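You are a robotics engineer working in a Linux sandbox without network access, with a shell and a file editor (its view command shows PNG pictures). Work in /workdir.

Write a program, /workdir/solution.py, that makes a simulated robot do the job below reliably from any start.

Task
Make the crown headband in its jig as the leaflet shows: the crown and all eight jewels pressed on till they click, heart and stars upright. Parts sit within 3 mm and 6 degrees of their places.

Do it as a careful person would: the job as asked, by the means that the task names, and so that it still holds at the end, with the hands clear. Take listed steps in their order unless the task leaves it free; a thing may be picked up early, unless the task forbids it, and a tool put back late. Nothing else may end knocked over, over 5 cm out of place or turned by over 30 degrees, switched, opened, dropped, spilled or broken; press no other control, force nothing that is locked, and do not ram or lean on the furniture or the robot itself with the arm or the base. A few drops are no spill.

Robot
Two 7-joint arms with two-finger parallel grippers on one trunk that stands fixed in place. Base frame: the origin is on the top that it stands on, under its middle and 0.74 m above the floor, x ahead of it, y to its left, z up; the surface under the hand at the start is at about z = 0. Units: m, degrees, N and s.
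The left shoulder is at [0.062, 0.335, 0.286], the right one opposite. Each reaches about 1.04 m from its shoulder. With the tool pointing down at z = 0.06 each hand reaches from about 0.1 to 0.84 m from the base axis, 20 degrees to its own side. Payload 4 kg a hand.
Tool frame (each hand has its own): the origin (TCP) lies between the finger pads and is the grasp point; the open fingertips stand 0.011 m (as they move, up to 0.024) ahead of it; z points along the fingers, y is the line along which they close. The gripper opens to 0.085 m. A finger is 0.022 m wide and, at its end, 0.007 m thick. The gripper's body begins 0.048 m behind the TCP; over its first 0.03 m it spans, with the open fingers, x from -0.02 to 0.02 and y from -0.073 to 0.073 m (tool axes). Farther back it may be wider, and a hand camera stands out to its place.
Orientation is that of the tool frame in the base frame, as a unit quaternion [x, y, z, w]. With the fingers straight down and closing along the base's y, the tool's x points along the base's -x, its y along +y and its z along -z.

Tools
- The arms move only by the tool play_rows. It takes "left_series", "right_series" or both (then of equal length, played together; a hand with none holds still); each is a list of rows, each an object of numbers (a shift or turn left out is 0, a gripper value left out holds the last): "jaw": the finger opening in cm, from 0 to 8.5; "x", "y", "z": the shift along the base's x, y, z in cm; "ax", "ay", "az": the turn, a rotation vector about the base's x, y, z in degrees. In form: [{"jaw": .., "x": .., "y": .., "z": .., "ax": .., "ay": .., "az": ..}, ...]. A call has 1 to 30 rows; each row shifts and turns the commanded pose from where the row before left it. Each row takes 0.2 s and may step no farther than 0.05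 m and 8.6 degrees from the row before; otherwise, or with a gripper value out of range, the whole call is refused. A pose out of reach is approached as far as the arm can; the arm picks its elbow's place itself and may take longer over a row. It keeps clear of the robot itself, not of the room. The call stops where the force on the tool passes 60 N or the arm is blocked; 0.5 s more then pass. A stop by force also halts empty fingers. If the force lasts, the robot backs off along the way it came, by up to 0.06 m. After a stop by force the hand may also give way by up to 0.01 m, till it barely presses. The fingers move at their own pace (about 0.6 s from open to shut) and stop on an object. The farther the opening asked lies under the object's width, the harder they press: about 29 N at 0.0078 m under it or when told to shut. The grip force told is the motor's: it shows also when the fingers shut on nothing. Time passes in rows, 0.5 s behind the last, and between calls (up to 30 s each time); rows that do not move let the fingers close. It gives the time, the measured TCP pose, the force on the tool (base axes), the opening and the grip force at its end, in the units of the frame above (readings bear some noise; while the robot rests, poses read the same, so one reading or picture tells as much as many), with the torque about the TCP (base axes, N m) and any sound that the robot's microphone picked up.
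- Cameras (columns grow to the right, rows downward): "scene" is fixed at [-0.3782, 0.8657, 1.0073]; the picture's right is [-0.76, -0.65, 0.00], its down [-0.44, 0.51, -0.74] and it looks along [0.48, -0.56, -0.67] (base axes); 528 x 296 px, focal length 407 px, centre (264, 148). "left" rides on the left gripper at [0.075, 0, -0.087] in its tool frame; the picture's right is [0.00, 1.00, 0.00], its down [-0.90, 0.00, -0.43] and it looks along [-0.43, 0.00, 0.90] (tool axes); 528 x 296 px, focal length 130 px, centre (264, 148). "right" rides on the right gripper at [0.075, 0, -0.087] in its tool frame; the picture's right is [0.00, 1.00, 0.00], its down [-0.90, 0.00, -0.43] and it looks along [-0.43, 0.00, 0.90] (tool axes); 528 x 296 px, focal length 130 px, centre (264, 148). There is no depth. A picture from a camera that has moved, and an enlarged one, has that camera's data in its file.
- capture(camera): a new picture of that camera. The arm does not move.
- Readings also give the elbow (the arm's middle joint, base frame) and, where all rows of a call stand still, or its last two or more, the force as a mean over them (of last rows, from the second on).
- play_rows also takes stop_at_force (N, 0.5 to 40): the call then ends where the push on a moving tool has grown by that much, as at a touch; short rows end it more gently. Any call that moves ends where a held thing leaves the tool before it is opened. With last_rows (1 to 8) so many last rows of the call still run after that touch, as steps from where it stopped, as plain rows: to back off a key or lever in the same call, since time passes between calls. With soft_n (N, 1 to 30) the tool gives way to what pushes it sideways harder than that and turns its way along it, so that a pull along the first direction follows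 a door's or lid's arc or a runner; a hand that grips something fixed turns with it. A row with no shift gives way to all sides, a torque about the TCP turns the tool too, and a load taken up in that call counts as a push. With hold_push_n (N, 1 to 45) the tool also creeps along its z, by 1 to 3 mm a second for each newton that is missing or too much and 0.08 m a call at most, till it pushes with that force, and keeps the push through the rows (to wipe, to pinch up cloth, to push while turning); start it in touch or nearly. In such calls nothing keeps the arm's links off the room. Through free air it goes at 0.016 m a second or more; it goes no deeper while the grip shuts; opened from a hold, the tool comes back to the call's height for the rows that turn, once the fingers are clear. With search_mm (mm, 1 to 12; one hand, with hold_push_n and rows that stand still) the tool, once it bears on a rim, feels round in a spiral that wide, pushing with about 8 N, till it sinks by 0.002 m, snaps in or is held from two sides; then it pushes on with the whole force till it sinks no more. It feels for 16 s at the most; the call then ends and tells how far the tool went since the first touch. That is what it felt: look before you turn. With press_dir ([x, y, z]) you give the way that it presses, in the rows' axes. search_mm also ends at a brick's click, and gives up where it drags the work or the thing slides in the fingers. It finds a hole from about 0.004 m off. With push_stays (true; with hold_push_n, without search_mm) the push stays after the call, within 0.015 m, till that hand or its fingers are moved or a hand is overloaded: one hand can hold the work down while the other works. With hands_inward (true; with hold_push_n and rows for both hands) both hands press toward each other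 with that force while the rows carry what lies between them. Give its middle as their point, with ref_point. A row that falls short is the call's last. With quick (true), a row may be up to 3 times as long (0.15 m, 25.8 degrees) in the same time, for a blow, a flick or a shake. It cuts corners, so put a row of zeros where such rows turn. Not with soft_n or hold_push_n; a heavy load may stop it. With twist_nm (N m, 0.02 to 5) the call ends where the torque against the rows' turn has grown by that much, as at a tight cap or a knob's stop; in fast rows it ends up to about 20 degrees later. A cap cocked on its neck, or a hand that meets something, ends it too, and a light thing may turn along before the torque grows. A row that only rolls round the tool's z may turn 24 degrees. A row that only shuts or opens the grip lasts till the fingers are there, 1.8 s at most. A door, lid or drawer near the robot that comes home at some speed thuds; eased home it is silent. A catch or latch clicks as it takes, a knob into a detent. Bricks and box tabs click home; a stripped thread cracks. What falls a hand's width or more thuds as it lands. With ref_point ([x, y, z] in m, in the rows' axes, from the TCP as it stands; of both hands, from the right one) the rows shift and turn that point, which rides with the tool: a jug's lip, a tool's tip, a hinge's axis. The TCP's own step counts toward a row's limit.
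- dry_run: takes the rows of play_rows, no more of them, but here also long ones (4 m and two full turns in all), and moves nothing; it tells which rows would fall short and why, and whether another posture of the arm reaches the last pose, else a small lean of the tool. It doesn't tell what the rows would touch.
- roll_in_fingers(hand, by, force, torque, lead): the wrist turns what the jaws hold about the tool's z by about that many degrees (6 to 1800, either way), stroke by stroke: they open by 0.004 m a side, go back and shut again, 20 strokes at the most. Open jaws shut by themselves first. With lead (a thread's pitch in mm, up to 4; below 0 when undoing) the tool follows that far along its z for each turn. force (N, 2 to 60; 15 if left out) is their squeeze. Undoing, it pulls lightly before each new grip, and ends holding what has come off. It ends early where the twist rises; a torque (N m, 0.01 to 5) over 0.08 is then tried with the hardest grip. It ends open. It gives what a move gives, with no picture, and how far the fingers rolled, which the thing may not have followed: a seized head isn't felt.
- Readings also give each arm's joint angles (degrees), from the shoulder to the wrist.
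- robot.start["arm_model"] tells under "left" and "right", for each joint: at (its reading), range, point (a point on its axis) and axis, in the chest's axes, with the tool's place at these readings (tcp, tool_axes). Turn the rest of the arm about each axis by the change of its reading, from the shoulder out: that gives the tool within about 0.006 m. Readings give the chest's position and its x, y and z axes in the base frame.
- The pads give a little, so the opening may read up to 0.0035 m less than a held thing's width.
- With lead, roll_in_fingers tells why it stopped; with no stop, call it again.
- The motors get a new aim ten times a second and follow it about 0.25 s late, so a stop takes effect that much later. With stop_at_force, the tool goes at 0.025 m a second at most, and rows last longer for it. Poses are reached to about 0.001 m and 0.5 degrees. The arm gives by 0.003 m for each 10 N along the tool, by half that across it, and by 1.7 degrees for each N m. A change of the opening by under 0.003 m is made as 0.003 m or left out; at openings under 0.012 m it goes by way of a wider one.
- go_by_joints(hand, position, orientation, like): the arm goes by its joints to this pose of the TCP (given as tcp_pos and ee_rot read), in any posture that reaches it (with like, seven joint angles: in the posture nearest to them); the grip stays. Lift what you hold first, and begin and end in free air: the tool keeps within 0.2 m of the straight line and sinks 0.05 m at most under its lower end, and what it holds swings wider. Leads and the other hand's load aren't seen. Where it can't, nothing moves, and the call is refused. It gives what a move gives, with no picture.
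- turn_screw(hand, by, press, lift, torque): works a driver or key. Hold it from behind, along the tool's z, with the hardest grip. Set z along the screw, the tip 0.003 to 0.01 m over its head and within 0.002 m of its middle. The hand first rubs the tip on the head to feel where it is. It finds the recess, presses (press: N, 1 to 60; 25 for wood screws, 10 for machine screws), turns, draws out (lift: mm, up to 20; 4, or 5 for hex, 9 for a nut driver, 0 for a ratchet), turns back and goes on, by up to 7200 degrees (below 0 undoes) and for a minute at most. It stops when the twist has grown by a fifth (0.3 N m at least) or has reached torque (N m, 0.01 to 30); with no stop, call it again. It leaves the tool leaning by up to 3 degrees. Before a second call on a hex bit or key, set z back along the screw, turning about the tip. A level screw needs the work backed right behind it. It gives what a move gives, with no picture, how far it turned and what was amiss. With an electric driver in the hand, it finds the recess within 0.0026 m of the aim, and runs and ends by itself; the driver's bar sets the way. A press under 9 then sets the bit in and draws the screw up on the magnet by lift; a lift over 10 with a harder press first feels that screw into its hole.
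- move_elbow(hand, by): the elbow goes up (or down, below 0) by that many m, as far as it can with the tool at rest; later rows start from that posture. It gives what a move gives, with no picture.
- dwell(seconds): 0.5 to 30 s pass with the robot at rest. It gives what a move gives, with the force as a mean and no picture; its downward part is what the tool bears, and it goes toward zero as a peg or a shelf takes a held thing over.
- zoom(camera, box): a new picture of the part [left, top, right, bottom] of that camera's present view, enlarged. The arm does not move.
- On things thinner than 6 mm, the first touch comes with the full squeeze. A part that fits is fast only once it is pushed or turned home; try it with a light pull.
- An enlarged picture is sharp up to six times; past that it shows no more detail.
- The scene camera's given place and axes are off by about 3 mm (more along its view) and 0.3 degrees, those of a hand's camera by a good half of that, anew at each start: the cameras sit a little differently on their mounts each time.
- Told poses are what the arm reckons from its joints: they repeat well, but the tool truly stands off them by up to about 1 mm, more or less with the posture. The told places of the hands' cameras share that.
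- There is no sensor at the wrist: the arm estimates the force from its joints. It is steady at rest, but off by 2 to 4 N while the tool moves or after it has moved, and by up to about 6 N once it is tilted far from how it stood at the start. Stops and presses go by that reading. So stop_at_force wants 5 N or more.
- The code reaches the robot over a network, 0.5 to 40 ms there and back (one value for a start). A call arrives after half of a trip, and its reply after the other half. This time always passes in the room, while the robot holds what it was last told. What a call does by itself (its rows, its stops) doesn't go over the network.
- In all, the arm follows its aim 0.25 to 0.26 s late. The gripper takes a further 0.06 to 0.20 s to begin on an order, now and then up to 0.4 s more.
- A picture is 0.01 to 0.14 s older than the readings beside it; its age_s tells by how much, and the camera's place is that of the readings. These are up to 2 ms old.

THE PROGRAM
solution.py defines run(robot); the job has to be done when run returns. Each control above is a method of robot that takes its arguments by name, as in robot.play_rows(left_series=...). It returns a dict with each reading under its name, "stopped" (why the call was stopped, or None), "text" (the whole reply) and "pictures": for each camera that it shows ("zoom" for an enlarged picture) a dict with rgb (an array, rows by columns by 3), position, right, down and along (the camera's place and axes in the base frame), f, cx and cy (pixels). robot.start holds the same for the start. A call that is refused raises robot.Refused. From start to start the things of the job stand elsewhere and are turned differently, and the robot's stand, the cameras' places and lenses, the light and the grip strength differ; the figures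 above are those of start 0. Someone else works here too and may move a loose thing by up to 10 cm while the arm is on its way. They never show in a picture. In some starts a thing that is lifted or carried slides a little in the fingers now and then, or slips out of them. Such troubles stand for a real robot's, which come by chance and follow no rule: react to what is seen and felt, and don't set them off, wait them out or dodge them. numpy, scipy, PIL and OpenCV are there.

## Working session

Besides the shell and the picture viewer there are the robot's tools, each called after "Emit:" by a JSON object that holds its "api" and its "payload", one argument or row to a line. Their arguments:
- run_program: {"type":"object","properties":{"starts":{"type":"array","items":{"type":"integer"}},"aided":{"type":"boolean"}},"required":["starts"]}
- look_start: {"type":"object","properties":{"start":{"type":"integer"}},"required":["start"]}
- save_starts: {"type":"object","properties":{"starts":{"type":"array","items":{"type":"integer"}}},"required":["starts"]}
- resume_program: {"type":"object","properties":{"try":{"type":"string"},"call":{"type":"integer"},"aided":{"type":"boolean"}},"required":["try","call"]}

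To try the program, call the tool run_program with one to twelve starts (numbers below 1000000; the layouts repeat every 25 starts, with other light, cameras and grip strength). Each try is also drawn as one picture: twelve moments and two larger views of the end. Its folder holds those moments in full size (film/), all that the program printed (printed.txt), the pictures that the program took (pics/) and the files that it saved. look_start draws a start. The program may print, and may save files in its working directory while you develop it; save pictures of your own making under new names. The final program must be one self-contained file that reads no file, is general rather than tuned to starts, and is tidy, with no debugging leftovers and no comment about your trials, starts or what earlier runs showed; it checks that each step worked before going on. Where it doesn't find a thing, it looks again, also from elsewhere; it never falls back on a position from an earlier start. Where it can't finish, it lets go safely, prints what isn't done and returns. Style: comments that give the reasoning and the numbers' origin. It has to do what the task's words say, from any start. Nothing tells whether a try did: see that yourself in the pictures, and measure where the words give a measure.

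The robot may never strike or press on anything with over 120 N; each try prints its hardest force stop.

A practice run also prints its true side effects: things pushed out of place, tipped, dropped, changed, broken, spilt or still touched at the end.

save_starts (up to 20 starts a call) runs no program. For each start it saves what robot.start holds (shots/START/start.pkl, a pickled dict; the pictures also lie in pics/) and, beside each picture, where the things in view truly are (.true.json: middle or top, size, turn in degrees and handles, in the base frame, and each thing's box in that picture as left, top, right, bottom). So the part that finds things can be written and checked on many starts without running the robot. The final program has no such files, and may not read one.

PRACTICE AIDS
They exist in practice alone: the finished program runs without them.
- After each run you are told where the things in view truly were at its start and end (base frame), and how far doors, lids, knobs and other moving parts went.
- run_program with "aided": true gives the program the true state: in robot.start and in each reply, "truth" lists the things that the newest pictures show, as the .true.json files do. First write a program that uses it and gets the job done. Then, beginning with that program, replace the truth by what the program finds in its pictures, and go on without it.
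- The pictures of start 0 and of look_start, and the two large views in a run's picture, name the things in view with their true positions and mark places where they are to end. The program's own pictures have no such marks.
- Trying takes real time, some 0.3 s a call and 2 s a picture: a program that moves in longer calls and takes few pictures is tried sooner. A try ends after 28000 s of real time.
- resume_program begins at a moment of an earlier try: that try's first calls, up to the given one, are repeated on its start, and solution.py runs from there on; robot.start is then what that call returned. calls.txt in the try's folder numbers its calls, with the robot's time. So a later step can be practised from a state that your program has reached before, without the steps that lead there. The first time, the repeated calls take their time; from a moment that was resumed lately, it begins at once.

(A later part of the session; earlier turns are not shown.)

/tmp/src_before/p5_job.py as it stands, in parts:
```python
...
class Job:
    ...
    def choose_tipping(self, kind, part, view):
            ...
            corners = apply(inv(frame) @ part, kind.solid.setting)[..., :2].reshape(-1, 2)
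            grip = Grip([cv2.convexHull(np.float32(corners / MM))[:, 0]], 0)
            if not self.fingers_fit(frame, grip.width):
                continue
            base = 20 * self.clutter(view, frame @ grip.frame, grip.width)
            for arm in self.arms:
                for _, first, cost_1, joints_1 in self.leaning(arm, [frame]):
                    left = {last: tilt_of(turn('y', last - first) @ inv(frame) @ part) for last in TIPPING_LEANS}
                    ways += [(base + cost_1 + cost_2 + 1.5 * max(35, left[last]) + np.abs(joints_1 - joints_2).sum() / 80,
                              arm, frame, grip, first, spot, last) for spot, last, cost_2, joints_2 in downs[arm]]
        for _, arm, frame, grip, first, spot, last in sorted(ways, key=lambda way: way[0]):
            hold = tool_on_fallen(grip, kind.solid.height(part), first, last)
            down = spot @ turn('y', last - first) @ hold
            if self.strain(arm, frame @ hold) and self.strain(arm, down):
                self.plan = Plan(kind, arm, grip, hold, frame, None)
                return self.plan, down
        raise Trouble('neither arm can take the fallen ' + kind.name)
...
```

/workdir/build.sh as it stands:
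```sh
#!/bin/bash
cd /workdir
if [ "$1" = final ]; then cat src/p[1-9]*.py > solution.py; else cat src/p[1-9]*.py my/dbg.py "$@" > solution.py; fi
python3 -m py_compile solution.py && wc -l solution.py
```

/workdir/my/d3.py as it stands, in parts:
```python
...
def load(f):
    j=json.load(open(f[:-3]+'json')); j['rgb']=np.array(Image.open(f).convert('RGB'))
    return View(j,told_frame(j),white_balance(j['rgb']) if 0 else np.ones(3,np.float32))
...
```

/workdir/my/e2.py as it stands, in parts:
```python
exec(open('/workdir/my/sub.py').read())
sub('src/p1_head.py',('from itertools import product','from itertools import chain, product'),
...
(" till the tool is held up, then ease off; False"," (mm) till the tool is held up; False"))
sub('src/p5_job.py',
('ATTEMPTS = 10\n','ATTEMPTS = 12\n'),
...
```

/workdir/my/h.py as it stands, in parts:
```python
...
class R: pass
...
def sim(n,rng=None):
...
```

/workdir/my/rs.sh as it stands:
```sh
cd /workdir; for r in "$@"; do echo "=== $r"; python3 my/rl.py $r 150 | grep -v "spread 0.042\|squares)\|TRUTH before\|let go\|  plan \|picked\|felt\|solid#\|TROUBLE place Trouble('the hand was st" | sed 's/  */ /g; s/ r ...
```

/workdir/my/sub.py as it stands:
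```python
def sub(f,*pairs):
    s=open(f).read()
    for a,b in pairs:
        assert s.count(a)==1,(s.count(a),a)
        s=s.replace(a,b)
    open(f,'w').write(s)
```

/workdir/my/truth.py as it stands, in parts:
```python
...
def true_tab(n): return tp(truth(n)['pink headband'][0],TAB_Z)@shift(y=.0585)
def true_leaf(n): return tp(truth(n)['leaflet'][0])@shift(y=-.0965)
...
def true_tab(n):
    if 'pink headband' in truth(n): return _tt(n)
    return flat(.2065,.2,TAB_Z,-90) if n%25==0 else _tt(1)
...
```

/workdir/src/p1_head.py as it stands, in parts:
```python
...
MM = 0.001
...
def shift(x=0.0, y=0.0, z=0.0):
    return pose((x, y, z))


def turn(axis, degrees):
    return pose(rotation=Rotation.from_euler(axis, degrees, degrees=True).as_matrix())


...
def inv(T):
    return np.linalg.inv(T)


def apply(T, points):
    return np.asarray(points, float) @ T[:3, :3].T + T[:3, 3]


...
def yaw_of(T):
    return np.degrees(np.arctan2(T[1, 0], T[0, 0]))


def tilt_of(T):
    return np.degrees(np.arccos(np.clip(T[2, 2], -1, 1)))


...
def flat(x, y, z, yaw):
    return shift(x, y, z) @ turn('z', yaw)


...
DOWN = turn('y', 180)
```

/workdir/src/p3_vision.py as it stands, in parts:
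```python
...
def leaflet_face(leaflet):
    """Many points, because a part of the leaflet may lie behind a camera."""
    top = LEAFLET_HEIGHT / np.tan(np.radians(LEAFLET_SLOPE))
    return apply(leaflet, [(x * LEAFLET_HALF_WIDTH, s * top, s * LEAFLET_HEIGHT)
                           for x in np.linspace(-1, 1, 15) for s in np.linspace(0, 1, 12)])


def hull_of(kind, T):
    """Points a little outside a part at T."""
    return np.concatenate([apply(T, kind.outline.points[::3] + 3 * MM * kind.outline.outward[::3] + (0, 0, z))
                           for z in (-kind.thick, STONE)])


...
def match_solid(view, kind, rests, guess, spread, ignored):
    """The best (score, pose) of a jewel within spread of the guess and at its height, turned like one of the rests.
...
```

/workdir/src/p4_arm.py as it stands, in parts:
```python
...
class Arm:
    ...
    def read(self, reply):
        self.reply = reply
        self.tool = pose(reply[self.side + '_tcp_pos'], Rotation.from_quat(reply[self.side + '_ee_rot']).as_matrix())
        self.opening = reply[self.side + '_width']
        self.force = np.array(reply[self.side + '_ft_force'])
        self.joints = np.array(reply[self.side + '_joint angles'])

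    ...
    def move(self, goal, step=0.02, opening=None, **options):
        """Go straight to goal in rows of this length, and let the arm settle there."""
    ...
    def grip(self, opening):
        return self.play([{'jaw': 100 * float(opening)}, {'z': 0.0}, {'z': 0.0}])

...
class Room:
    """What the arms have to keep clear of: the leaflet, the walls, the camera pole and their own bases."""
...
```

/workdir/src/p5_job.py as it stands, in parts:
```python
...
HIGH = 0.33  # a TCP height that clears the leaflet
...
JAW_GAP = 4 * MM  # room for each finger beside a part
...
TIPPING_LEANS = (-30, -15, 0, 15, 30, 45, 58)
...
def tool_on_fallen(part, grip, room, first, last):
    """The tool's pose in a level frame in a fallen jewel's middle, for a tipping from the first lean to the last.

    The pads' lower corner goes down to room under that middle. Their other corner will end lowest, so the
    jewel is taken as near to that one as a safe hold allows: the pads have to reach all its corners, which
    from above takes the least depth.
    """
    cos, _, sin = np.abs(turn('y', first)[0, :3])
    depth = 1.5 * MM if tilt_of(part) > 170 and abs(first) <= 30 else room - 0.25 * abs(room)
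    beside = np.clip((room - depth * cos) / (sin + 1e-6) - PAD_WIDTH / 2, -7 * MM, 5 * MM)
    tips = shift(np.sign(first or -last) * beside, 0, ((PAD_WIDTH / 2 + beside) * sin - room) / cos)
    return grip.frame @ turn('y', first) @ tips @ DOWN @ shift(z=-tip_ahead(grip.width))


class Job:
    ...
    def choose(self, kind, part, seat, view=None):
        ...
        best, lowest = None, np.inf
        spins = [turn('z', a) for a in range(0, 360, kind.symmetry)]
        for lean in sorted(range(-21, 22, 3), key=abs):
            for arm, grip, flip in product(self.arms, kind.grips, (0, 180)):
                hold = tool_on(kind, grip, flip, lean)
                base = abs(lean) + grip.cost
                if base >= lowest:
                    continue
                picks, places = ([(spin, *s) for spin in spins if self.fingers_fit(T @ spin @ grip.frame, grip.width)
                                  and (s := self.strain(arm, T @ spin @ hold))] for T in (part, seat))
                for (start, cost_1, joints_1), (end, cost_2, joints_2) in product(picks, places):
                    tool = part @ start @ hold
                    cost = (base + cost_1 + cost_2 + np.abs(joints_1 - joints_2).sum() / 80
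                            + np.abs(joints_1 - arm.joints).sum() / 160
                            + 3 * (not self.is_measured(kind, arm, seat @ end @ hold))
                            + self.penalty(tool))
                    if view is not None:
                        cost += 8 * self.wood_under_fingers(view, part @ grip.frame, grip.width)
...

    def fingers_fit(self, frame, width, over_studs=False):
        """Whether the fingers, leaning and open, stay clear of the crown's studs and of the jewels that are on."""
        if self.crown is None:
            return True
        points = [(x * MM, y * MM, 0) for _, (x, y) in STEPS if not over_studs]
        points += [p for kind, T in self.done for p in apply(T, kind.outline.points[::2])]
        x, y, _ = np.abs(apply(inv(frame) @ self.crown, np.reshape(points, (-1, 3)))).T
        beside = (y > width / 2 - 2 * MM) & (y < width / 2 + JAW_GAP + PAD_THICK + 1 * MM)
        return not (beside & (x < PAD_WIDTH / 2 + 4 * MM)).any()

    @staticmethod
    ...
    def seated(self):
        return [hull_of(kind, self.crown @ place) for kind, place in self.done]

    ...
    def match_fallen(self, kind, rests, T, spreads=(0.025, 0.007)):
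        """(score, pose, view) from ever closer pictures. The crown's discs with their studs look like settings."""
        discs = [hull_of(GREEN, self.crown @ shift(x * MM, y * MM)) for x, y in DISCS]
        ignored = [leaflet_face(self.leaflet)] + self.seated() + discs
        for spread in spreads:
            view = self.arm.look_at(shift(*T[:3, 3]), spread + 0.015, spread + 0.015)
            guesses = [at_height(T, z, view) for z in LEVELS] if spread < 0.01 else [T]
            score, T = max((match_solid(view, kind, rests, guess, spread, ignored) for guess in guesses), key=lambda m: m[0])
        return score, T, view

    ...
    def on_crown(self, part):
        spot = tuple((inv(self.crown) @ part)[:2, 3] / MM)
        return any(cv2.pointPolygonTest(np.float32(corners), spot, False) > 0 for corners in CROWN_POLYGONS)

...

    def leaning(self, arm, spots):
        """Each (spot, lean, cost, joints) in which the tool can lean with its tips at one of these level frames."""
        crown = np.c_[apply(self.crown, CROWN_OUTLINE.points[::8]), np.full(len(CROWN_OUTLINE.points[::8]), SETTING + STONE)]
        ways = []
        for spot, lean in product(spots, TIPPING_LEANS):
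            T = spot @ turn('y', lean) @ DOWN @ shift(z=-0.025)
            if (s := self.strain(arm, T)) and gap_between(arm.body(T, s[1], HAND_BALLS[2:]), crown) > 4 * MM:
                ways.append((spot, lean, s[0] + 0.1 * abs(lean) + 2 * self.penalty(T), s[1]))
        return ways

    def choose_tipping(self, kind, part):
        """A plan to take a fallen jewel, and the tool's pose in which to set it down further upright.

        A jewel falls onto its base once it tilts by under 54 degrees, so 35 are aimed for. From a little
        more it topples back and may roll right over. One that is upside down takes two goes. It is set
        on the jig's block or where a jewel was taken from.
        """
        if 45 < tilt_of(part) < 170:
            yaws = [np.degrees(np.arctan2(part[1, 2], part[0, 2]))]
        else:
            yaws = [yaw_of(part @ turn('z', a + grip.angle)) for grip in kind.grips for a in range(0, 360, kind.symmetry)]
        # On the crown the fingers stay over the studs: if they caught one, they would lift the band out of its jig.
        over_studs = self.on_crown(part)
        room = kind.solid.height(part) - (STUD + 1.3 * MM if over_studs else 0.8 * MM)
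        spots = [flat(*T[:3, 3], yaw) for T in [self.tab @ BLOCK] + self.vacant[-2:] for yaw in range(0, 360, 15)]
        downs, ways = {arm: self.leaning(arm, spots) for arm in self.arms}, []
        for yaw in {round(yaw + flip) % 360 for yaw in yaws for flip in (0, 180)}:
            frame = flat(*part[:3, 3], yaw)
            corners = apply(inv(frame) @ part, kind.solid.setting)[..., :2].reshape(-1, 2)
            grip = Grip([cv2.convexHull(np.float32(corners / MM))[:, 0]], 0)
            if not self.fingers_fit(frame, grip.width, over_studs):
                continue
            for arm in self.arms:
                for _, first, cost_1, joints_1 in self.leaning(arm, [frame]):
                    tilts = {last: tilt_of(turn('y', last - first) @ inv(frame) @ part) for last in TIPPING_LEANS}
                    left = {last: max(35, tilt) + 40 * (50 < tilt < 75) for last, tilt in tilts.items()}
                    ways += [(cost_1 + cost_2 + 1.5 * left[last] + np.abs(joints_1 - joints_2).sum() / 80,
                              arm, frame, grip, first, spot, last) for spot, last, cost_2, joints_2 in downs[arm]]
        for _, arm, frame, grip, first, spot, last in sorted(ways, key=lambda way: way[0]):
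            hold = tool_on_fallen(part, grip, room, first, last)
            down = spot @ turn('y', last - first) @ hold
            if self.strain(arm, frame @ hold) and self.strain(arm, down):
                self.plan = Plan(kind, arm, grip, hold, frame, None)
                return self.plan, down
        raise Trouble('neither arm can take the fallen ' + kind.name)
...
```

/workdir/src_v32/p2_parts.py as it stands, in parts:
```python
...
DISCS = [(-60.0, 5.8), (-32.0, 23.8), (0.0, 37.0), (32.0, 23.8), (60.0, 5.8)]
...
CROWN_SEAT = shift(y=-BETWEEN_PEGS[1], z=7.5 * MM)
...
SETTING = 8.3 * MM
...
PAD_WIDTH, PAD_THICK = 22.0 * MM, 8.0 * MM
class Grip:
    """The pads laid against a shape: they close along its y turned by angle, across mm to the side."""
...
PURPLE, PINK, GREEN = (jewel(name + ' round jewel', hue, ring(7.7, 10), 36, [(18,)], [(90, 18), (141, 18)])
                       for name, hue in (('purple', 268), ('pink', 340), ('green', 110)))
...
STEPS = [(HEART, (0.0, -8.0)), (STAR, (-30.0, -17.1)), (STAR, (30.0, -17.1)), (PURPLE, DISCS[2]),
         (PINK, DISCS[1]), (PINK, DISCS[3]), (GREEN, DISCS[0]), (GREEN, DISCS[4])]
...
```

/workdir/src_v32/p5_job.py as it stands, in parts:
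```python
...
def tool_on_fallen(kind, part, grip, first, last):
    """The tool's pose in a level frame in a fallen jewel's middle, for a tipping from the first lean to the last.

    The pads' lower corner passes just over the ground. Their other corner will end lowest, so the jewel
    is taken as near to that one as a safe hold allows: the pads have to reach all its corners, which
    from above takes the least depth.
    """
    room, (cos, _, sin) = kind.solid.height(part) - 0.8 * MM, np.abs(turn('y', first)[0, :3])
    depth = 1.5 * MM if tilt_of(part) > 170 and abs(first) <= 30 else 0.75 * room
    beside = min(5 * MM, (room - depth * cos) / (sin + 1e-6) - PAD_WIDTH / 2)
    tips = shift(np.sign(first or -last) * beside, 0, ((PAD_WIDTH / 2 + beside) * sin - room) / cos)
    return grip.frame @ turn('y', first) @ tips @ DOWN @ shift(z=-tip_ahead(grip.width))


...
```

Emit:
{"api": "run_program", "payload": {
  "starts": [7,6,13,18],
  "aided": true
}}

```text
start 7: the program ran to its end; ended at 1283 s after 1115 calls; force stops 0; side effects: none; picture: runs/034_start7/film.png
truly, at the start (base frame, m): gold crown middle [0.132, -0.17, 0.014], turned 42.0 degrees; red heart jewel middle [0.396, -0.502, 0.01], turned -33.0 degrees; blue star jewel middle [0.413, -0.431, 0.01], turned -44.0 degrees; blue star jewel middle [0.381, -0.57, 0.01], turned -78.0 degrees; green round jewel middle [0.327, -0.485, 0.01], turned -58.0 degrees; pink round jewel middle [0.423, -0.543, 0.01], turned -49.0 degrees; purple round jewel middle [0.439, -0.475, 0.01], turned -58.0 degrees; pink round jewel middle [0.354, -0.527, 0.01], turned -38.0 degrees; leaflet middle [0.443, -0.105, 0.133], turned -34.0 degrees; jewel tray middle [0.396, -0.501, 0.005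], turned -58.0 degrees; pink headband middle [0.246, -0.32, 0.016], turned -45.0 degrees
truly, at the end (base frame, m): gold crown middle [0.302, -0.264, 0.023], turned -46.0 degrees; blue star jewel middle [0.31, -0.298, 0.033], turned -44.0 degrees; green round jewel middle [0.327, -0.485, 0.01], turned -58.0 degrees; pink round jewel middle [0.295, -0.225, 0.045], turned 25.0 degrees; green round jewel middle [0.465, -0.517, 0.01], turned -58.0 degrees; jewel tray middle [0.396, -0.501, 0.005], turned -58.0 degrees; leaflet middle [0.443, -0.105, 0.133], turned -34.0 degrees; pink headband middle [0.245, -0.32, 0.016], turned -45.0 degrees
Trouble: the hand was stopped on its way
Trouble: the hand was stopped on its way
Trouble: the hand was stopped on its way
Trouble: no pink round jewel is to be seen
Trouble: the fingers did not close on the fallen pink round jewel
Trouble: no pink round jewel is to be seen
Not done: pink round jewel, green round jewel, green round jewel

start 6: the program ran to its end; ended at 2315 s after 1973 calls; force stops 0; side effects: none; picture: runs/034_start6/film.png
truly, at the start (base frame, m): gold crown middle [0.202, 0.299, 0.014], turned -52.0 degrees; red heart jewel middle [0.22, -0.153, 0.01], turned -38.0 degrees; blue star jewel middle [0.243, -0.084, 0.01], turned -49.0 degrees; blue star jewel middle [0.2, -0.219, 0.01], turned -83.0 degrees; pink round jewel middle [0.243, -0.196, 0.01], turned -54.0 degrees; purple round jewel middle [0.265, -0.129, 0.01], turned -63.0 degrees; green round jewel middle [0.287, -0.174, 0.01], turned -63.0 degrees; leaflet middle [0.427, 0.218, 0.133], turned -83.0 degrees; pink headband middle [0.148, 0.1, 0.016], turned -90.0 degrees; jewel tray middle [0.22, -0.152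, 0.005], turned -63.0 degrees
truly, at the end (base frame, m): gold crown middle [0.225, 0.1, 0.023], turned -90.0 degrees; red heart jewel middle [0.214, 0.1, 0.033], turned -90.0 degrees; blue star jewel middle [0.207, 0.131, 0.033], turned -19.0 degrees; blue star jewel middle [0.208, 0.07, 0.033], turned -91.0 degrees; green round jewel middle [0.153, -0.13, 0.01], turned -63.0 degrees; pink round jewel middle [0.247, 0.132, 0.033], turned -18.0 degrees; purple round jewel middle [0.26, 0.1, 0.033], turned -54.0 degrees; pink round jewel middle [0.233, 0.122, 0.033], turned -6.0 degrees; leaflet middle [0.427, 0.218, 0.133], turned -83.0 degrees; pink headband middle [0.146, 0.1, 0.016], turned -90.0 degrees; jewel tray middle [0.22, -0.152, 0.005], turned -63.0 degrees
Trouble: the hand was stopped on its way
Trouble: the hand was stopped on its way
Trouble: the hand was stopped on its way
Trouble: the pink round jewel does not go into its place
Trouble: the pink round jewel does not go into its place
Trouble: neither arm can take the fallen pink round jewel
Trouble: neither arm can take the fallen pink round jewel
Trouble: neither arm can take the fallen pink round jewel
Trouble: neither arm can take the fallen pink round jewel
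Trouble: neither arm can take the fallen pink round jewel
Trouble: neither arm can take the fallen pink round jewel
Trouble: neither arm can take the fallen pink round jewel
Trouble: neither arm can take the fallen pink round jewel
Trouble: neither arm can take the fallen pink round jewel
Trouble: neither arm can take the fallen pink round jewel
Trouble: neither arm can take the fallen pink round jewel
Trouble: neither arm can take the fallen pink round jewel
Trouble: neither arm can take the fallen pink round jewel
Trouble: neither arm can take the fallen pink round jewel
Trouble: neither arm can take the fallen pink round jewel
Trouble: neither arm can take the fallen pink round jewel
Not done: pink round jewel, green round jewel, green round jewel

start 13: the program ran to its end; ended at 447 s after 430 calls; force stops 0; side effects: none; picture: runs/034_start13/film.png
truly, at the start (base frame, m): gold crown middle [0.146, -0.056, 0.007], turned 82.0 degrees; red heart jewel middle [0.393, -0.476, 0.01], turned -6.0 degrees; blue star jewel middle [0.376, -0.406, 0.01], turned -17.0 degrees; blue star jewel middle [0.411, -0.543, 0.01], turned -51.0 degrees; green round jewel middle [0.324, -0.492, 0.01], turned -31.0 degrees; pink round jewel middle [0.436, -0.501, 0.01], turned -22.0 degrees; purple round jewel middle [0.419, -0.433, 0.01], turned -31.0 degrees; pink round jewel middle [0.367, -0.518, 0.01], turned -11.0 degrees; green round jewel middle [0.461, -0.458, 0.01], turned -31.0 degrees; leaflet middle [0.48, -0.102, 0.133], turned -46.0 degrees; jewel tray middle [0.393, -0.475, 0.005], turned -31.0 degrees; pink headband middle [0.211, -0.284, 0.016], turned -45.0 degrees
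truly, at the end (base frame, m): gold crown middle [0.268, -0.229, 0.023], turned -44.0 degrees; red heart jewel middle [0.26, -0.237, 0.033], turned -45.0 degrees; blue star jewel middle [0.238, -0.233, 0.033], turned 17.0 degrees; blue star jewel middle [0.41, -0.544, 0.01], turned -51.0 degrees; green round jewel middle [0.324, -0.493, 0.01], turned -31.0 degrees; pink round jewel middle [0.435, -0.501, 0.01], turned -22.0 degrees; purple round jewel middle [0.418, -0.433, 0.01], turned -31.0 degrees; pink round jewel middle [0.367, -0.518, 0.01], turned -11.0 degrees; green round jewel middle [0.461, -0.459, 0.01], turned -31.0 degrees; pink headband middle [0.211, -0.284, 0.016], turned -46.0 degrees; leaflet middle [0.48, -0.102, 0.133], turned -46.0 degrees; jewel tray middle [0.392, -0.476, 0.005], turned -31.0 degrees
Trouble: the hand was stopped on its way
Trouble: the hand was stopped on its way
Trouble: the hand was stopped on its way
Trouble: neither arm can take the fallen blue star
Trouble: neither arm can take the fallen blue star
Trouble: neither arm can take the fallen blue star
Trouble: neither arm can take the fallen blue star
Trouble: neither arm can take the fallen blue star
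Trouble: neither arm can take the fallen blue star
Trouble: neither arm can take the fallen blue star
Trouble: neither arm can take the fallen blue star
Trouble: neither arm can take the fallen blue star
Trouble: neither arm can take the fallen blue star
Trouble: neither arm can take the fallen blue star
Trouble: neither arm can take the fallen blue star
Trouble: neither arm can take the fallen blue star
Trouble: neither arm can take the fallen blue star
Trouble: neither arm can take the fallen blue star
Not done: blue star, blue star, purple round jewel, pink round jewel, pink round jewel, green round jewel, green round jewel

start 18: the program ran to its end; ended at 591 s after 596 calls; force stops 0; side effects: none; picture: runs/034_start18/film.png
truly, at the start (base frame, m): red heart jewel middle [0.392, -0.461, 0.01], turned -21.0 degrees; blue star jewel middle [0.395, -0.388, 0.01], turned -32.0 degrees; blue star jewel middle [0.391, -0.53, 0.01], turned -66.0 degrees; green round jewel middle [0.322, -0.458, 0.01], turned -46.0 degrees; pink round jewel middle [0.427, -0.496, 0.01], turned -37.0 degrees; purple round jewel middle [0.428, -0.425, 0.01], turned -46.0 degrees; pink round jewel middle [0.356, -0.494, 0.01], turned -26.0 degrees; green round jewel middle [0.463, -0.461, 0.01], turned -46.0 degrees; leaflet middle [0.468, -0.121, 0.133], turned -38.0 degrees; jewel tray middle [0.392, -0.46, 0.005], turned -46.0 degrees; pink headband middle [0.246, -0.32, 0.016], turned -45.0 degrees
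truly, at the end (base frame, m): gold crown middle [0.303, -0.265, 0.023], turned -46.0 degrees; red heart jewel middle [0.295, -0.272, 0.033], turned -45.0 degrees; blue star jewel middle [0.269, -0.255, 0.033], turned -47.0 degrees; blue star jewel middle [0.311, -0.298, 0.033], turned -44.0 degrees; green round jewel middle [0.267, -0.234, 0.033], turned 24.0 degrees; pink round jewel middle [0.297, -0.226, 0.033], turned 26.0 degrees; purple round jewel middle [0.328, -0.24, 0.033], turned -9.0 degrees; pink round jewel middle [0.341, -0.272, 0.033], turned 27.0 degrees; green round jewel middle [0.463, -0.461, 0.01], turned -46.0 degrees; pink headband middle [0.247, -0.32, 0.016], turned -46.0 degrees; leaflet middle [0.468, -0.121, 0.133], turned -38.0 degrees; jewel tray middle [0.392, -0.46, 0.005], turned -46.0 degrees
Trouble: the hand was stopped on its way
Trouble: the hand was stopped on its way
Trouble: neither arm can take the fallen green round jewel
Trouble: neither arm can take the fallen green round jewel
Trouble: neither arm can take the fallen green round jewel
Trouble: neither arm can take the fallen green round jewel
Trouble: neither arm can take the fallen green round jewel
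Trouble: neither arm can take the fallen green round jewel
Trouble: neither arm can take the fallen green round jewel
Trouble: neither arm can take the fallen green round jewel
Trouble: neither arm can take the fallen green round jewel
Trouble: neither arm can take the fallen green round jewel
Trouble: neither arm can take the fallen green round jewel
Trouble: neither arm can take the fallen green round jewel
Trouble: neither arm can take the fallen green round jewel
Trouble: neither arm can take the fallen green round jewel
Trouble: neither arm can take the fallen green round jewel
Not done: green round jewel, green round jewel
```

```bash
cd /workdir && cat my/rl.py; bash my/rs.sh 034_start7 | cut -c1-190 | head -70
```

```text
import sys,re
L=open(f'/workdir/runs/{sys.argv[1]}/log.txt').read().split('\n'); on=False; nsq=0
for l in L:
    if l.startswith('DROP'): on=True
    if on and not l.startswith(('      aim','    home','   fit#','   match','    PRESS')):
        if 'spread 0.042' in l and float(l.split()[1])<.3: nsq+=1; continue
        if nsq: print(f'   ({nsq} squares)'); nsq=0
        if 'spread 0.025' in l: continue
        print(l[:int(sys.argv[2]) if sys.argv[2:] else 200])
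    if l.startswith('  placed'): on=False
=== 034_start7
DROP at [ 296. -275.9 89.8] yaw -45.5 tilt 3.1 [((0.296, -0.283, 0.035), 15)]
== red heart t=119.5 [ 297.3 -282.2 36. ] TILT 0
 tipping left w 21.6 take [ 299.1 -282.5 60.8] yaw 81.0 tilt 0.0 down [ 239.7 -327.6 42.7] yaw 75.0 tilt 0.0
 touch True tips 22.8 F 1.9
 tipped part [ 296.3 -283.1 31.9] yaw -99.0 tilt 0.0 held 22.1 t=166.9
 TRUTH after [((0.238, -0.327, 0.024), 0)]
== red heart t=172.0 [ 238.4 -326. 24. ] TILT 0
 way#32 room 26 None
 touch True tips 18.2 F 2.9
 placed t=217.7
DROP at [ 271.8 -266.2 90. ] yaw -10.8 tilt 6.2 [((0.272, -0.262, 0.036), 18), ((0.413, -0.431, 0.01), 0)]
== blue star t=272.4 [ 271.8 -263.6 36. ] TILT 0
 tipping left w 20.4 take [ 271.5 -264.6 60.9] yaw -18.0 tilt 0.0 down [ 237.6 -328.2 42.8] yaw -15.0 tilt 0.0
 touch True tips 22.9 F 1.7
 tipped part [ 269.5 -262.8 31.9] yaw 162.0 tilt 0.0 held 21.6 t=309.7
 TRUTH after [((0.24, -0.328, 0.024), 0), ((0.413, -0.431, 0.01), 0)]
== blue star t=312.1 [ 239.6 -328.1 24. ] TILT 0
 way#69 room 24 None
 touch True tips 18.3 F 5.8
 placed t=350.8
DROP at [ 292.1 -232.4 89.2] yaw -64.3 tilt 0.1 [((0.296, -0.225, 0.035), 0), ((0.354, -0.527, 0.01), 0)]
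 halved 1
 halved 1
 halved 0
 halved 0
 halved 1
 halved 1
 halved 0
 halved 0
 halved 1
 halved 0
 halved 0
 halved 1
 halved 0
 halved 1
 halved 0
 halved 1
 halved 0
 halved 1
 halved 0
== pink t=570.6 [ 354.3 -528.1 12.3] TILT 0
 way#158 room 21 None
 touch True tips 3.5 F 3.0
 placed t=605.9
```

```bash
cd /workdir && bash my/rs.sh 034_start6 | cut -c1-190 | grep -v "PRESS False\|match" | head -48; bash my/rs.sh 034_start13 | cut -c1-190 | head -36
```

```text
=== 034_start6
DROP at [211.9 85.5 86.6] yaw -90.6 tilt 0.3 [((0.214, 0.087, 0.033), 0)]
== red heart t=120.6 [214.7 85.7 36. ] TILT 0
 tipping right w 21.6 take [215.7 84.2 60.8] yaw 33.0 tilt 0.0 down [139.4 98.4 43.1] yaw 45.0 tilt 0.0
 touch True tips 22.7 F 0.7
 tipped part [215.7 86.9 31.5] yaw -147.0 tilt 0.0 held 22.0 t=160.4
 TRUTH after [((0.137, 0.1, 0.024), 0)]
== red heart t=165.8 [138.8 100. 24. ] TILT 0
 way#32 room 26 None
 touch True tips 18.2 F 4.7
 placed t=205.3
DROP at [201.4 58.1 89.4] yaw -89.0 tilt 0.0 [((0.208, 0.058, 0.033), 0), ((0.208, 0.132, 0.033), 0)]
== blue star t=284.9 [206.7 59.7 24. ] TILT 0
 tipping right w 20.4 take [205.8 59. 48.9] yaw 126.0 tilt 0.0 down [137.4 98.9 43.1] yaw 135.0 tilt 0.0
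 touch True tips 23.2 F 4.8
 tipped part [207.5 58.4 31.7] yaw -54.0 tilt 0.0 held 20.6 t=318.7
 TRUTH after [((0.138, 0.1, 0.024), 0), ((0.208, 0.132, 0.033), 0)]
== blue star t=320.6 [138. 99.9 24. ] TILT 0
 way#81 room 24 None
 touch True tips 17.9 F 6.3
 placed t=355.6
DROP at [241.8 129.4 87.5] yaw -65.7 tilt 0.1 [((0.242, 0.126, 0.033), 0), ((0.243, -0.197, 0.01), 0)]
 halved 1
 halved 1
 halved 0
 halved 0
 halved 1
 halved 1
 halved 0
 halved 0
 halved 1
 halved 0
 halved 0
 halved 1
 halved 1
 halved 0
 halved 0
== pink t=551.6 [ 243.5 -196.8 12.3] TILT 0
 way#159 room 21 None
 touch True tips 3.2 F 5.3
 TROUBLE place Trouble('the pink does not go into its place') t=683.9
== pink t=699.5 [ 242.8 -197.6 12.3] TILT 0
 way#189 room 21 None
 touch True tips 3.0 F 6.9
 TROUBLE place Trouble('the pink does not go into its place') t=824.4
== pink t=840.2 [ 242. -197.3 12.3] TILT 0
 way#219 room 21 None
 touch True tips 3.0 F 6.2
=== 034_start13
DROP at [ 266.6 -233.4 89.8] yaw 7.6 tilt 5.8 [((0.266, -0.263, 0.033), 180)]
== red heart t=165.8 [ 268.5 -262.4 36. ] TILT 180
 tipping left w 21.6 take [ 273.9 -260.4 59.4] yaw 39.0 tilt 30.0 down [ 380. -457. 10.3] yaw -60.0 tilt 58.0
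 halved 1
 halved 1
 touch True tips 3.5 F 2.6
 tipped part [ 267.4 -262.2 35.3] yaw -141.0 tilt 0.0 held 21.8 t=219.3
 TRUTH after [((0.393, -0.475, 0.012), 90)]
== red heart t=231.5 [ 391.1 -474.1 12.3] TILT 90
 way#44 room 26 [-12. 22.]
 touch True tips 26.2 F 2.6
 dragged t=264.2
 TRUTH after drag [((0.386, -0.467, 0.01), 0)]
== red heart t=266.1 [ 385.7 -467.5 12.3] TILT 0
 touch True tips 4.3 F 7.0
 placed t=318.1
DROP at [ 247.6 -234.3 90.6] yaw -9.1 tilt 8.9 [((0.238, -0.233, 0.033), 0), ((0.41, -0.544, 0.01), 0)]
== blue star t=353.6 [ 239.9 -233.6 36. ] TILT 0
 TROUBLE tip_up Trouble('neither arm can take the fallen blue star') t=353.6
 TRUTH after [((0.238, -0.233, 0.033), 0), ((0.41, -0.544, 0.01), 0)]
== blue star t=359.7 [ 239.4 -233.7 36. ] TILT 0
 TROUBLE tip_up Trouble('neither arm can take the fallen blue star') t=359.7
 TRUTH after [((0.238, -0.233, 0.033), 0), ((0.41, -0.544, 0.01), 0)]
== blue star t=366.1 [ 239.4 -233.6 36. ] TILT 0
 TROUBLE tip_up Trouble('neither arm can take the fallen blue star') t=366.1
 TRUTH after [((0.238, -0.233, 0.033), 0), ((0.41, -0.544, 0.01), 0)]
== blue star t=372.4 [ 239.7 -233.8 36. ] TILT 0
 TROUBLE tip_up Trouble('neither arm can take the fallen blue star') t=372.4
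 TRUTH after [((0.238, -0.233, 0.033), 0), ((0.41, -0.544, 0.01), 0)]
== blue star t=378.7 [ 239.7 -233.8 36. ] TILT 0
 TROUBLE tip_up Trouble('neither arm can take the fallen blue star') t=378.7
 TRUTH after [((0.238, -0.233, 0.033), 0), ((0.41, -0.544, 0.01), 0)]
== blue star t=385.1 [ 239.7 -233.9 36. ] TILT 0
 TROUBLE tip_up Trouble('neither arm can take the fallen blue star') t=385.1
 TRUTH after [((0.238, -0.233, 0.033), 0), ((0.41, -0.544, 0.01), 0)]
```

```bash
cd /workdir && cat > /tmp/e.py <<'E'
exec(open('/workdir/my/sub.py').read())
sub('src/p5_job.py',
('else room - 0.25 * abs(room)','else 0.75 * room'),
('''    def fingers_fit(self, frame, width, over_studs=False):
        """Whether the fingers, leaning and open, stay clear of the crown's studs and of the jewels that are on."""
        if self.crown is None:
            return True
''','''    def finger_gap(self, frame, width, over_studs=False):
        """The room, up to 4 mm, that the crown's studs and the jewels that are on leave beside the open fingers.

        The hand leans only toward the pads' sides, so less room before and behind them counts the same.
        """
        if self.crown is None:
            return 4 * MM
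'''),
('''        beside = (y > width / 2 - 2 * MM) & (y < width / 2 + JAW_GAP + PAD_THICK + 1 * MM)
        return not (beside & (x < PAD_WIDTH / 2 + 4 * MM)).any()
''','''        gaps = [x - PAD_WIDTH / 2, 2 * (width / 2 - y), 4 * (y - width / 2 - JAW_GAP - PAD_THICK)]
        return np.max(gaps, axis=0).min(initial=4 * MM)
'''),
('''                picks, places = ([(spin, *s) for spin in spins if self.fingers_fit(T @ spin @ grip.frame, grip.width)
''','''                picks, places = ([(spin, *s) for spin in spins if self.finger_gap(T @ spin @ grip.frame, grip.width) >= 4 * MM
'''),
('''        """(score, pose, view) from ever closer pictures. The crown's discs with their studs look like settings."""
        discs = [hull_of(GREEN, self.crown @ shift(x * MM, y * MM)) for x, y in DISCS]
        ignored = [leaflet_face(self.leaflet)] + self.seated() + discs
''','''        """(score, pose, view) from ever closer pictures. The crown's discs with their studs look like upturned settings."""
        discs = [hull_of(GREEN, self.crown @ shift(x * MM, y * MM)) for x, y in DISCS]
        ignored = [leaflet_face(self.leaflet)] + self.seated()
        groups = [([R for R in rests if tilt_of(R) < 45], ignored), ([R for R in rests if tilt_of(R) > 45], ignored + discs)]
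'''),
('''            score, T = max((match_solid(view, kind, rests, guess, spread, ignored) for guess in guesses), key=lambda m: m[0])
''','''            score, T = max((match_solid(view, kind, group, guess, spread, hidden)
                            for guess in guesses for group, hidden in groups if group), key=lambda match: match[0])
'''),
('''    def leaning(self, arm, spots):
''','''    def leaning(self, arm, spots, leans):
'''),
('product(spots, TIPPING_LEANS)','product(spots, leans)'),
('''        if 45 < tilt_of(part) < 170:
            yaws = [np.degrees(np.arctan2(part[1, 2], part[0, 2]))]
        else:
            yaws = [yaw_of(part @ turn('z', a + grip.angle)) for grip in kind.grips for a in range(0, 360, kind.symmetry)]
''','''        leans, offsets = TIPPING_LEANS, [0]
        if tilt_of(part) < 45:
            # It only has to be lifted off the crown, maybe from between others, so the pads may meet it any way.
            yaws, leans, offsets = range(0, 180, 9), [0], range(-6, 7, 3)
        elif tilt_of(part) < 170:
            yaws = [np.degrees(np.arctan2(part[1, 2], part[0, 2]))]
        else:
            yaws = [yaw_of(part @ turn('z', a + grip.angle)) for grip in kind.grips for a in range(0, 360, kind.symmetry)]
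'''),
('''        downs, ways = {arm: self.leaning(arm, spots) for arm in self.arms}, []
        for yaw in {round(yaw + flip) % 360 for yaw in yaws for flip in (0, 180)}:
''','''        downs, ways = {arm: self.leaning(arm, spots, leans) for arm in self.arms}, []
        for yaw, offset in product({round(yaw + flip) % 360 for yaw in yaws for flip in (0, 180)}, offsets):
'''),
('''            grip = Grip([cv2.convexHull(np.float32(corners / MM))[:, 0]], 0)
            if not self.fingers_fit(frame, grip.width, over_studs):
                continue
            for arm in self.arms:
                for _, first, cost_1, joints_1 in self.leaning(arm, [frame]):
                    tilts = {last: tilt_of(turn('y', last - first) @ inv(frame) @ part) for last in TIPPING_LEANS}
''','''            grip = Grip([cv2.convexHull(np.float32(corners / MM))[:, 0]], 0, offset)
            gap = self.finger_gap(frame @ grip.frame, grip.width, over_studs)
            # Across its narrowest side a jewel is least likely to turn in the fingers.
            base = 3 * (grip.width / MM + abs(offset)) + 10 * max(0, 3 - gap / MM)
            for arm in self.arms * bool(gap > -3 * MM):
                for _, first, cost_1, joints_1 in self.leaning(arm, [frame], leans):
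                    tilts = {last: tilt_of(turn('y', last - first) @ inv(frame) @ part) for last in leans}
'''),
('ways += [(cost_1 + cost_2 + 1.5','ways += [(base + cost_1 + cost_2 + 1.5'))
E
python3 /tmp/e.py && cat > my/h6.py <<'E'
# how often can an upright jewel on the crown be lifted?
exec(open('/workdir/my/h.py').read().split("def sim(")[0])
STAT={}; rng=np.random.default_rng(1); n=int(sys.argv[1])
r=R(); r.start=pickle.load(open(f'/workdir/shots/{n}/start.pkl','rb')); j=Job(r)
j.tab=true_tab(n); j.leaflet=true_leaf(n); j.room=Room(j.tab,j.leaflet,j.arms); j.crown=j.tab@CROWN_SEAT
for a in j.arms: a.move(shift(.275,np.copysign(.17,a.shoulder[1]),HIGH)@DOWN)
for k,(kind,xy) in enumerate(STEPS):
    out=[]
    while len(out)<7:
        p=np.array(xy)+rng.normal(0,14,2); part=j.crown@flat(*p*MM,SETTING,rng.uniform(0,360))
        if not j.on_crown(part): continue
        rim=apply(part,kind.outline.points)
        if any(np.linalg.norm(apply(j.crown@T,kk.outline.points)[:,None,:2]-rim[:,:2],axis=2).min()<.5*MM or np.linalg.norm((j.crown@T-part)[:2,3])<.012 for kk,T in j.done): continue
        if any(np.linalg.norm(p-q)<8 for _,q in STEPS): continue
        t0=time.time()
        try:
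            plan,down=j.choose_tipping(kind,part); out.append(f'{plan.arm.side[0]}{j.finger_gap(plan.part@plan.grip.frame,plan.grip.width,True)*1000:.1f}/{plan.grip.frame[0,3]*1000:.0f}/{plan.grip.width*1000:.1f}')
        except Trouble: out.append('!'+str(p.round()))
    print(kind.name[:5],*out,f'{time.time()-t0:.1f}s',flush=True)
    j.done.append((kind,shift(xy[0]*MM,xy[1]*MM,SETTING)))
E
export OMP_NUM_THREADS=1; (python3 my/h6.py 13 > /tmp/a & python3 my/h6.py 2 > /tmp/b; wait; cat /tmp/a /tmp/b)
```

```text
red h l4.0/0/21.3 l4.0/0/21.2 l4.0/0/21.1 l4.0/0/21.2 l4.0/0/21.2 l4.0/0/21.1 l4.0/0/21.3 0.7s
blue  l4.0/0/20.4 l4.0/0/20.7 l3.4/0/20.7 l4.0/0/20.8 l4.0/0/20.7 l4.0/0/20.5 l4.0/0/20.6 0.6s
blue  l4.0/0/20.5 l3.1/0/20.8 l4.0/0/20.6 l4.0/0/20.8 l4.0/0/20.7 l4.0/0/20.5 l4.0/0/20.8 0.6s
purpl l4.0/0/14.8 l4.0/0/14.8 l4.0/0/14.9 l3.7/-3/14.7 l3.1/0/14.8 l2.2/0/15.3 l4.0/0/14.8 0.5s
pink  l3.6/0/14.7 l4.0/0/14.9 l4.0/0/14.7 l3.8/-3/14.8 l2.7/-6/15.3 l4.0/0/14.7 l4.0/0/14.9 0.5s
pink  l4.0/0/14.9 l4.0/0/14.9 l3.7/0/14.9 l4.0/0/15.3 l2.3/0/14.7 l1.1/-6/15.3 l3.9/0/15.3 0.5s
green l4.0/0/14.7 l2.5/0/15.3 l4.0/0/14.8 l4.0/0/14.9 l4.0/0/14.6 l4.0/0/14.7 l3.5/3/15.0 0.4s
green l4.0/0/14.8 l4.0/0/14.8 l4.0/0/14.7 l-0.2/-3/14.8 l4.0/0/14.9 l4.0/0/14.9 l3.3/0/14.9 0.5s
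red h l4.0/0/21.3 l4.0/0/21.2 l4.0/0/21.1 l4.0/0/21.2 l4.0/0/21.2 l4.0/0/21.1 l4.0/0/21.3 0.7s
blue  l4.0/0/20.4 l4.0/0/20.7 l4.0/0/20.7 l4.0/0/20.8 l4.0/0/20.7 l4.0/0/20.5 l4.0/0/20.6 0.7s
blue  l4.0/0/20.5 l3.1/0/20.8 l4.0/0/20.6 l4.0/0/20.8 l4.0/0/20.7 l4.0/0/20.5 l4.0/0/20.8 0.6s
purpl l3.2/0/14.8 l4.0/0/14.8 l4.0/0/14.9 l3.7/-3/14.7 l3.1/0/14.8 l2.2/0/15.3 l4.0/0/14.8 0.6s
pink  l4.0/0/14.7 l4.0/0/14.9 l4.0/0/14.7 l3.8/-3/14.8 l2.7/-6/15.3 l4.0/0/14.7 l4.0/0/14.9 0.6s
pink  l4.0/0/14.9 l4.0/0/14.9 l3.7/0/14.9 l4.0/0/15.3 l2.3/0/14.7 l1.1/-6/15.3 l3.9/0/15.3 0.5s
green l4.0/0/14.7 l2.5/0/15.3 l4.0/0/14.8 l4.0/0/14.9 l4.0/0/14.6 l4.0/0/14.7 l3.5/3/15.0 0.5s
green l4.0/0/14.8 l4.0/0/14.8 l4.0/0/14.7 l-0.2/-3/14.8 l4.0/0/14.9 l4.0/0/14.9 l3.3/0/14.9 0.5s
```

```bash
cd /workdir && ./build.sh my/drop3.py
```

```text
1827 solution.py
```

Emit:
{"api": "run_program", "payload": {
  "starts": [7,6,13,18],
  "aided": true
}}

```text
start 7: the program ran to its end; ended at 735 s after 711 calls; force stops 0; side effects: none; picture: runs/035_start7/film.png
truly, at the start (base frame, m): gold crown middle [0.132, -0.17, 0.014], turned 42.0 degrees; red heart jewel middle [0.396, -0.502, 0.01], turned -33.0 degrees; blue star jewel middle [0.413, -0.431, 0.01], turned -44.0 degrees; blue star jewel middle [0.381, -0.57, 0.01], turned -78.0 degrees; green round jewel middle [0.327, -0.485, 0.01], turned -58.0 degrees; pink round jewel middle [0.423, -0.543, 0.01], turned -49.0 degrees; purple round jewel middle [0.439, -0.475, 0.01], turned -58.0 degrees; pink round jewel middle [0.354, -0.527, 0.01], turned -38.0 degrees; leaflet middle [0.443, -0.105, 0.133], turned -34.0 degrees; jewel tray middle [0.396, -0.501, 0.005], turned -58.0 degrees; pink headband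 middle [0.246, -0.32, 0.016], turned -45.0 degrees
truly, at the end (base frame, m): gold crown middle [0.302, -0.264, 0.023], turned -45.0 degrees; red heart jewel middle [0.295, -0.271, 0.033], turned -45.0 degrees; blue star jewel middle [0.269, -0.255, 0.033], turned -44.0 degrees; blue star jewel middle [0.311, -0.297, 0.033], turned -44.0 degrees; green round jewel middle [0.328, -0.485, 0.01], turned -58.0 degrees; pink round jewel middle [0.286, -0.253, 0.033], turned -27.0 degrees; purple round jewel middle [0.327, -0.239, 0.033], turned -9.0 degrees; pink round jewel middle [0.354, -0.528, 0.01], turned -38.0 degrees; pink headband middle [0.247, -0.32, 0.016], turned -45.0 degrees; leaflet middle [0.443, -0.105, 0.133], turned -34.0 degrees; jewel tray middle [0.396, -0.501, 0.005], turned -58.0 degrees
Trouble: the hand was stopped on its way
Trouble: the hand was stopped on its way
Trouble: the purple round jewel has moved
Trouble: the hand was stopped on its way
Trouble: neither arm can take the fallen pink round jewel
Trouble: neither arm can take the fallen pink round jewel
Trouble: neither arm can take the fallen pink round jewel
Trouble: neither arm can take the fallen pink round jewel
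Trouble: neither arm can take the fallen pink round jewel
Trouble: neither arm can take the fallen pink round jewel
Trouble: neither arm can take the fallen pink round jewel
Trouble: neither arm can take the fallen pink round jewel
Trouble: neither arm can take the fallen pink round jewel
Trouble: neither arm can take the fallen pink round jewel
Trouble: neither arm can take the fallen pink round jewel
Trouble: neither arm can take the fallen pink round jewel
Trouble: neither arm can take the fallen pink round jewel
Trouble: neither arm can take the fallen pink round jewel
Trouble: neither arm can take the fallen pink round jewel
Not done: pink round jewel, pink round jewel, green round jewel, green round jewel

start 6: the program ran to its end; ended at 856 s after 807 calls; force stops 0; side effects: none; picture: runs/035_start6/film.png
truly, at the start (base frame, m): gold crown middle [0.202, 0.299, 0.014], turned -52.0 degrees; red heart jewel middle [0.22, -0.153, 0.01], turned -38.0 degrees; blue star jewel middle [0.243, -0.084, 0.01], turned -49.0 degrees; blue star jewel middle [0.2, -0.219, 0.01], turned -83.0 degrees; pink round jewel middle [0.243, -0.196, 0.01], turned -54.0 degrees; purple round jewel middle [0.265, -0.129, 0.01], turned -63.0 degrees; green round jewel middle [0.287, -0.174, 0.01], turned -63.0 degrees; leaflet middle [0.427, 0.218, 0.133], turned -83.0 degrees; pink headband middle [0.148, 0.1, 0.016], turned -90.0 degrees; jewel tray middle [0.22, -0.152, 0.005], turned -63.0 degrees
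truly, at the end (base frame, m): gold crown middle [0.225, 0.1, 0.023], turned -90.0 degrees; red heart jewel middle [0.215, 0.1, 0.033], turned -89.0 degrees; blue star jewel middle [0.207, 0.131, 0.033], turned -17.0 degrees; blue star jewel middle [0.208, 0.07, 0.033], turned -91.0 degrees; green round jewel middle [0.23, 0.04, 0.033], turned -53.0 degrees; pink round jewel middle [0.248, 0.068, 0.033], turned -52.0 degrees; purple round jewel middle [0.261, 0.1, 0.033], turned -54.0 degrees; pink round jewel middle [0.248, 0.132, 0.033], turned -126.0 degrees; green round jewel middle [0.23, 0.16, 0.033], turned -17.0 degrees; pink headband middle [0.147, 0.1, 0.016], turned -90.0 degrees; jewel tray middle [0.22, -0.152, 0.005], turned -63.0 degrees; leaflet middle [0.427, 0.218, 0.133], turned -83.0 degrees
Trouble: the hand was stopped on its way
Trouble: the hand was stopped on its way
Trouble: the purple round jewel has moved
Trouble: the hand was stopped on its way
Trouble: the hand was stopped on its way
Trouble: the hand was stopped on its way
The crown and all eight jewels have clicked into their places.

start 13: the program ran to its end; ended at 1269 s after 1031 calls; force stops 0; side effects: none; picture: runs/035_start13/film.png
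truly, at the start (base frame, m): gold crown middle [0.146, -0.056, 0.007], turned 82.0 degrees; red heart jewel middle [0.393, -0.476, 0.01], turned -6.0 degrees; blue star jewel middle [0.376, -0.406, 0.01], turned -17.0 degrees; blue star jewel middle [0.411, -0.543, 0.01], turned -51.0 degrees; green round jewel middle [0.324, -0.492, 0.01], turned -31.0 degrees; pink round jewel middle [0.436, -0.501, 0.01], turned -22.0 degrees; purple round jewel middle [0.419, -0.433, 0.01], turned -31.0 degrees; pink round jewel middle [0.367, -0.518, 0.01], turned -11.0 degrees; green round jewel middle [0.461, -0.458, 0.01], turned -31.0 degrees; leaflet middle [0.48, -0.102, 0.133], turned -46.0 degrees; jewel tray middle [0.393, -0.475, 0.005], turned -31.0 degrees; pink headband middle [0.211, -0.284, 0.016], turned -45.0 degrees
truly, at the end (base frame, m): gold crown middle [0.27, -0.232, 0.023], turned -48.0 degrees; red heart jewel middle [0.262, -0.24, 0.033], turned -47.0 degrees; blue star jewel middle [0.237, -0.222, 0.033], turned -46.0 degrees; blue star jewel middle [0.277, -0.266, 0.033], turned -46.0 degrees; green round jewel middle [0.323, -0.491, 0.01], turned -31.0 degrees; pink round jewel middle [0.435, -0.5, 0.01], turned -22.0 degrees; purple round jewel middle [0.303, -0.223, 0.026], turned 24.0 degrees; pink round jewel middle [0.366, -0.517, 0.01], turned -11.0 degrees; green round jewel middle [0.461, -0.458, 0.01], turned -31.0 degrees; pink headband middle [0.211, -0.285, 0.016], turned -48.0 degrees; leaflet middle [0.48, -0.102, 0.133], turned -46.0 degrees; jewel tray middle [0.392, -0.474, 0.005], turned -31.0 degrees
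Trouble: the hand was stopped on its way
Trouble: the fallen red heart was not made out
Trouble: the fallen red heart was not made out
Trouble: the fingers did not close on the fallen red heart
Trouble: the fingers did not close on the fallen red heart
Trouble: the hand was stopped on its way
Trouble: the hand was stopped on its way
Trouble: the purple round jewel is no longer where it was seen
Trouble: the purple round jewel is no longer where it was seen
Trouble: the purple round jewel is no longer where it was seen
Trouble: the purple round jewel is no longer where it was seen
Trouble: the purple round jewel is no longer where it was seen
Trouble: the purple round jewel is no longer where it was seen
Trouble: the purple round jewel is no longer where it was seen
Trouble: the purple round jewel is no longer where it was seen
Trouble: the purple round jewel is no longer where it was seen
Trouble: the purple round jewel is no longer where it was seen
Trouble: the purple round jewel is no longer where it was seen
Trouble: the purple round jewel is no longer where it was seen
Trouble: the purple round jewel is no longer where it was seen
Trouble: the purple round jewel is no longer where it was seen
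Trouble: the purple round jewel is no longer where it was seen
Not done: purple round jewel, pink round jewel, pink round jewel, green round jewel, green round jewel

start 18: the program ran to its end; ended at 1530 s after 1317 calls; force stops 0; side effects: none; picture: runs/035_start18/film.png
truly, at the start (base frame, m): red heart jewel middle [0.392, -0.461, 0.01], turned -21.0 degrees; blue star jewel middle [0.395, -0.388, 0.01], turned -32.0 degrees; blue star jewel middle [0.391, -0.53, 0.01], turned -66.0 degrees; green round jewel middle [0.322, -0.458, 0.01], turned -46.0 degrees; pink round jewel middle [0.427, -0.496, 0.01], turned -37.0 degrees; purple round jewel middle [0.428, -0.425, 0.01], turned -46.0 degrees; pink round jewel middle [0.356, -0.494, 0.01], turned -26.0 degrees; green round jewel middle [0.463, -0.461, 0.01], turned -46.0 degrees; leaflet middle [0.468, -0.121, 0.133], turned -38.0 degrees; jewel tray middle [0.392, -0.46, 0.005], turned -46.0 degrees; pink headband middle [0.246, -0.32, 0.016], turned -45.0 degrees
truly, at the end (base frame, m): gold crown middle [0.301, -0.264, 0.023], turned -45.0 degrees; red heart jewel middle [0.293, -0.271, 0.033], turned -45.0 degrees; blue star jewel middle [0.267, -0.255, 0.033], turned -44.0 degrees; blue star jewel middle [0.31, -0.297, 0.033], turned -43.0 degrees; green round jewel middle [0.347, -0.303, 0.033], turned -10.0 degrees; pink round jewel middle [0.294, -0.225, 0.033], turned 26.0 degrees; purple round jewel middle [0.326, -0.239, 0.033], turned 99.0 degrees; pink round jewel middle [0.339, -0.271, 0.033], turned 136.0 degrees; green round jewel middle [0.262, -0.218, 0.033], turned -9.0 degrees; pink headband middle [0.245, -0.319, 0.016], turned -45.0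 degrees; leaflet middle [0.468, -0.121, 0.133], turned -38.0 degrees; jewel tray middle [0.392, -0.46, 0.005], turned -47.0 degrees
Trouble: the hand was stopped on its way
Trouble: the hand was stopped on its way
Trouble: the hand was stopped on its way
Trouble: the purple round jewel is no longer where it was seen
Trouble: the purple round jewel is no longer where it was seen
Trouble: the purple round jewel is no longer where it was seen
Trouble: the purple round jewel is no longer where it was seen
Trouble: the purple round jewel is no longer where it was seen
Trouble: the fallen purple round jewel was not made out
Trouble: the purple round jewel has moved
Trouble: the hand was stopped on its way
The crown and all eight jewels have clicked into their places.
```

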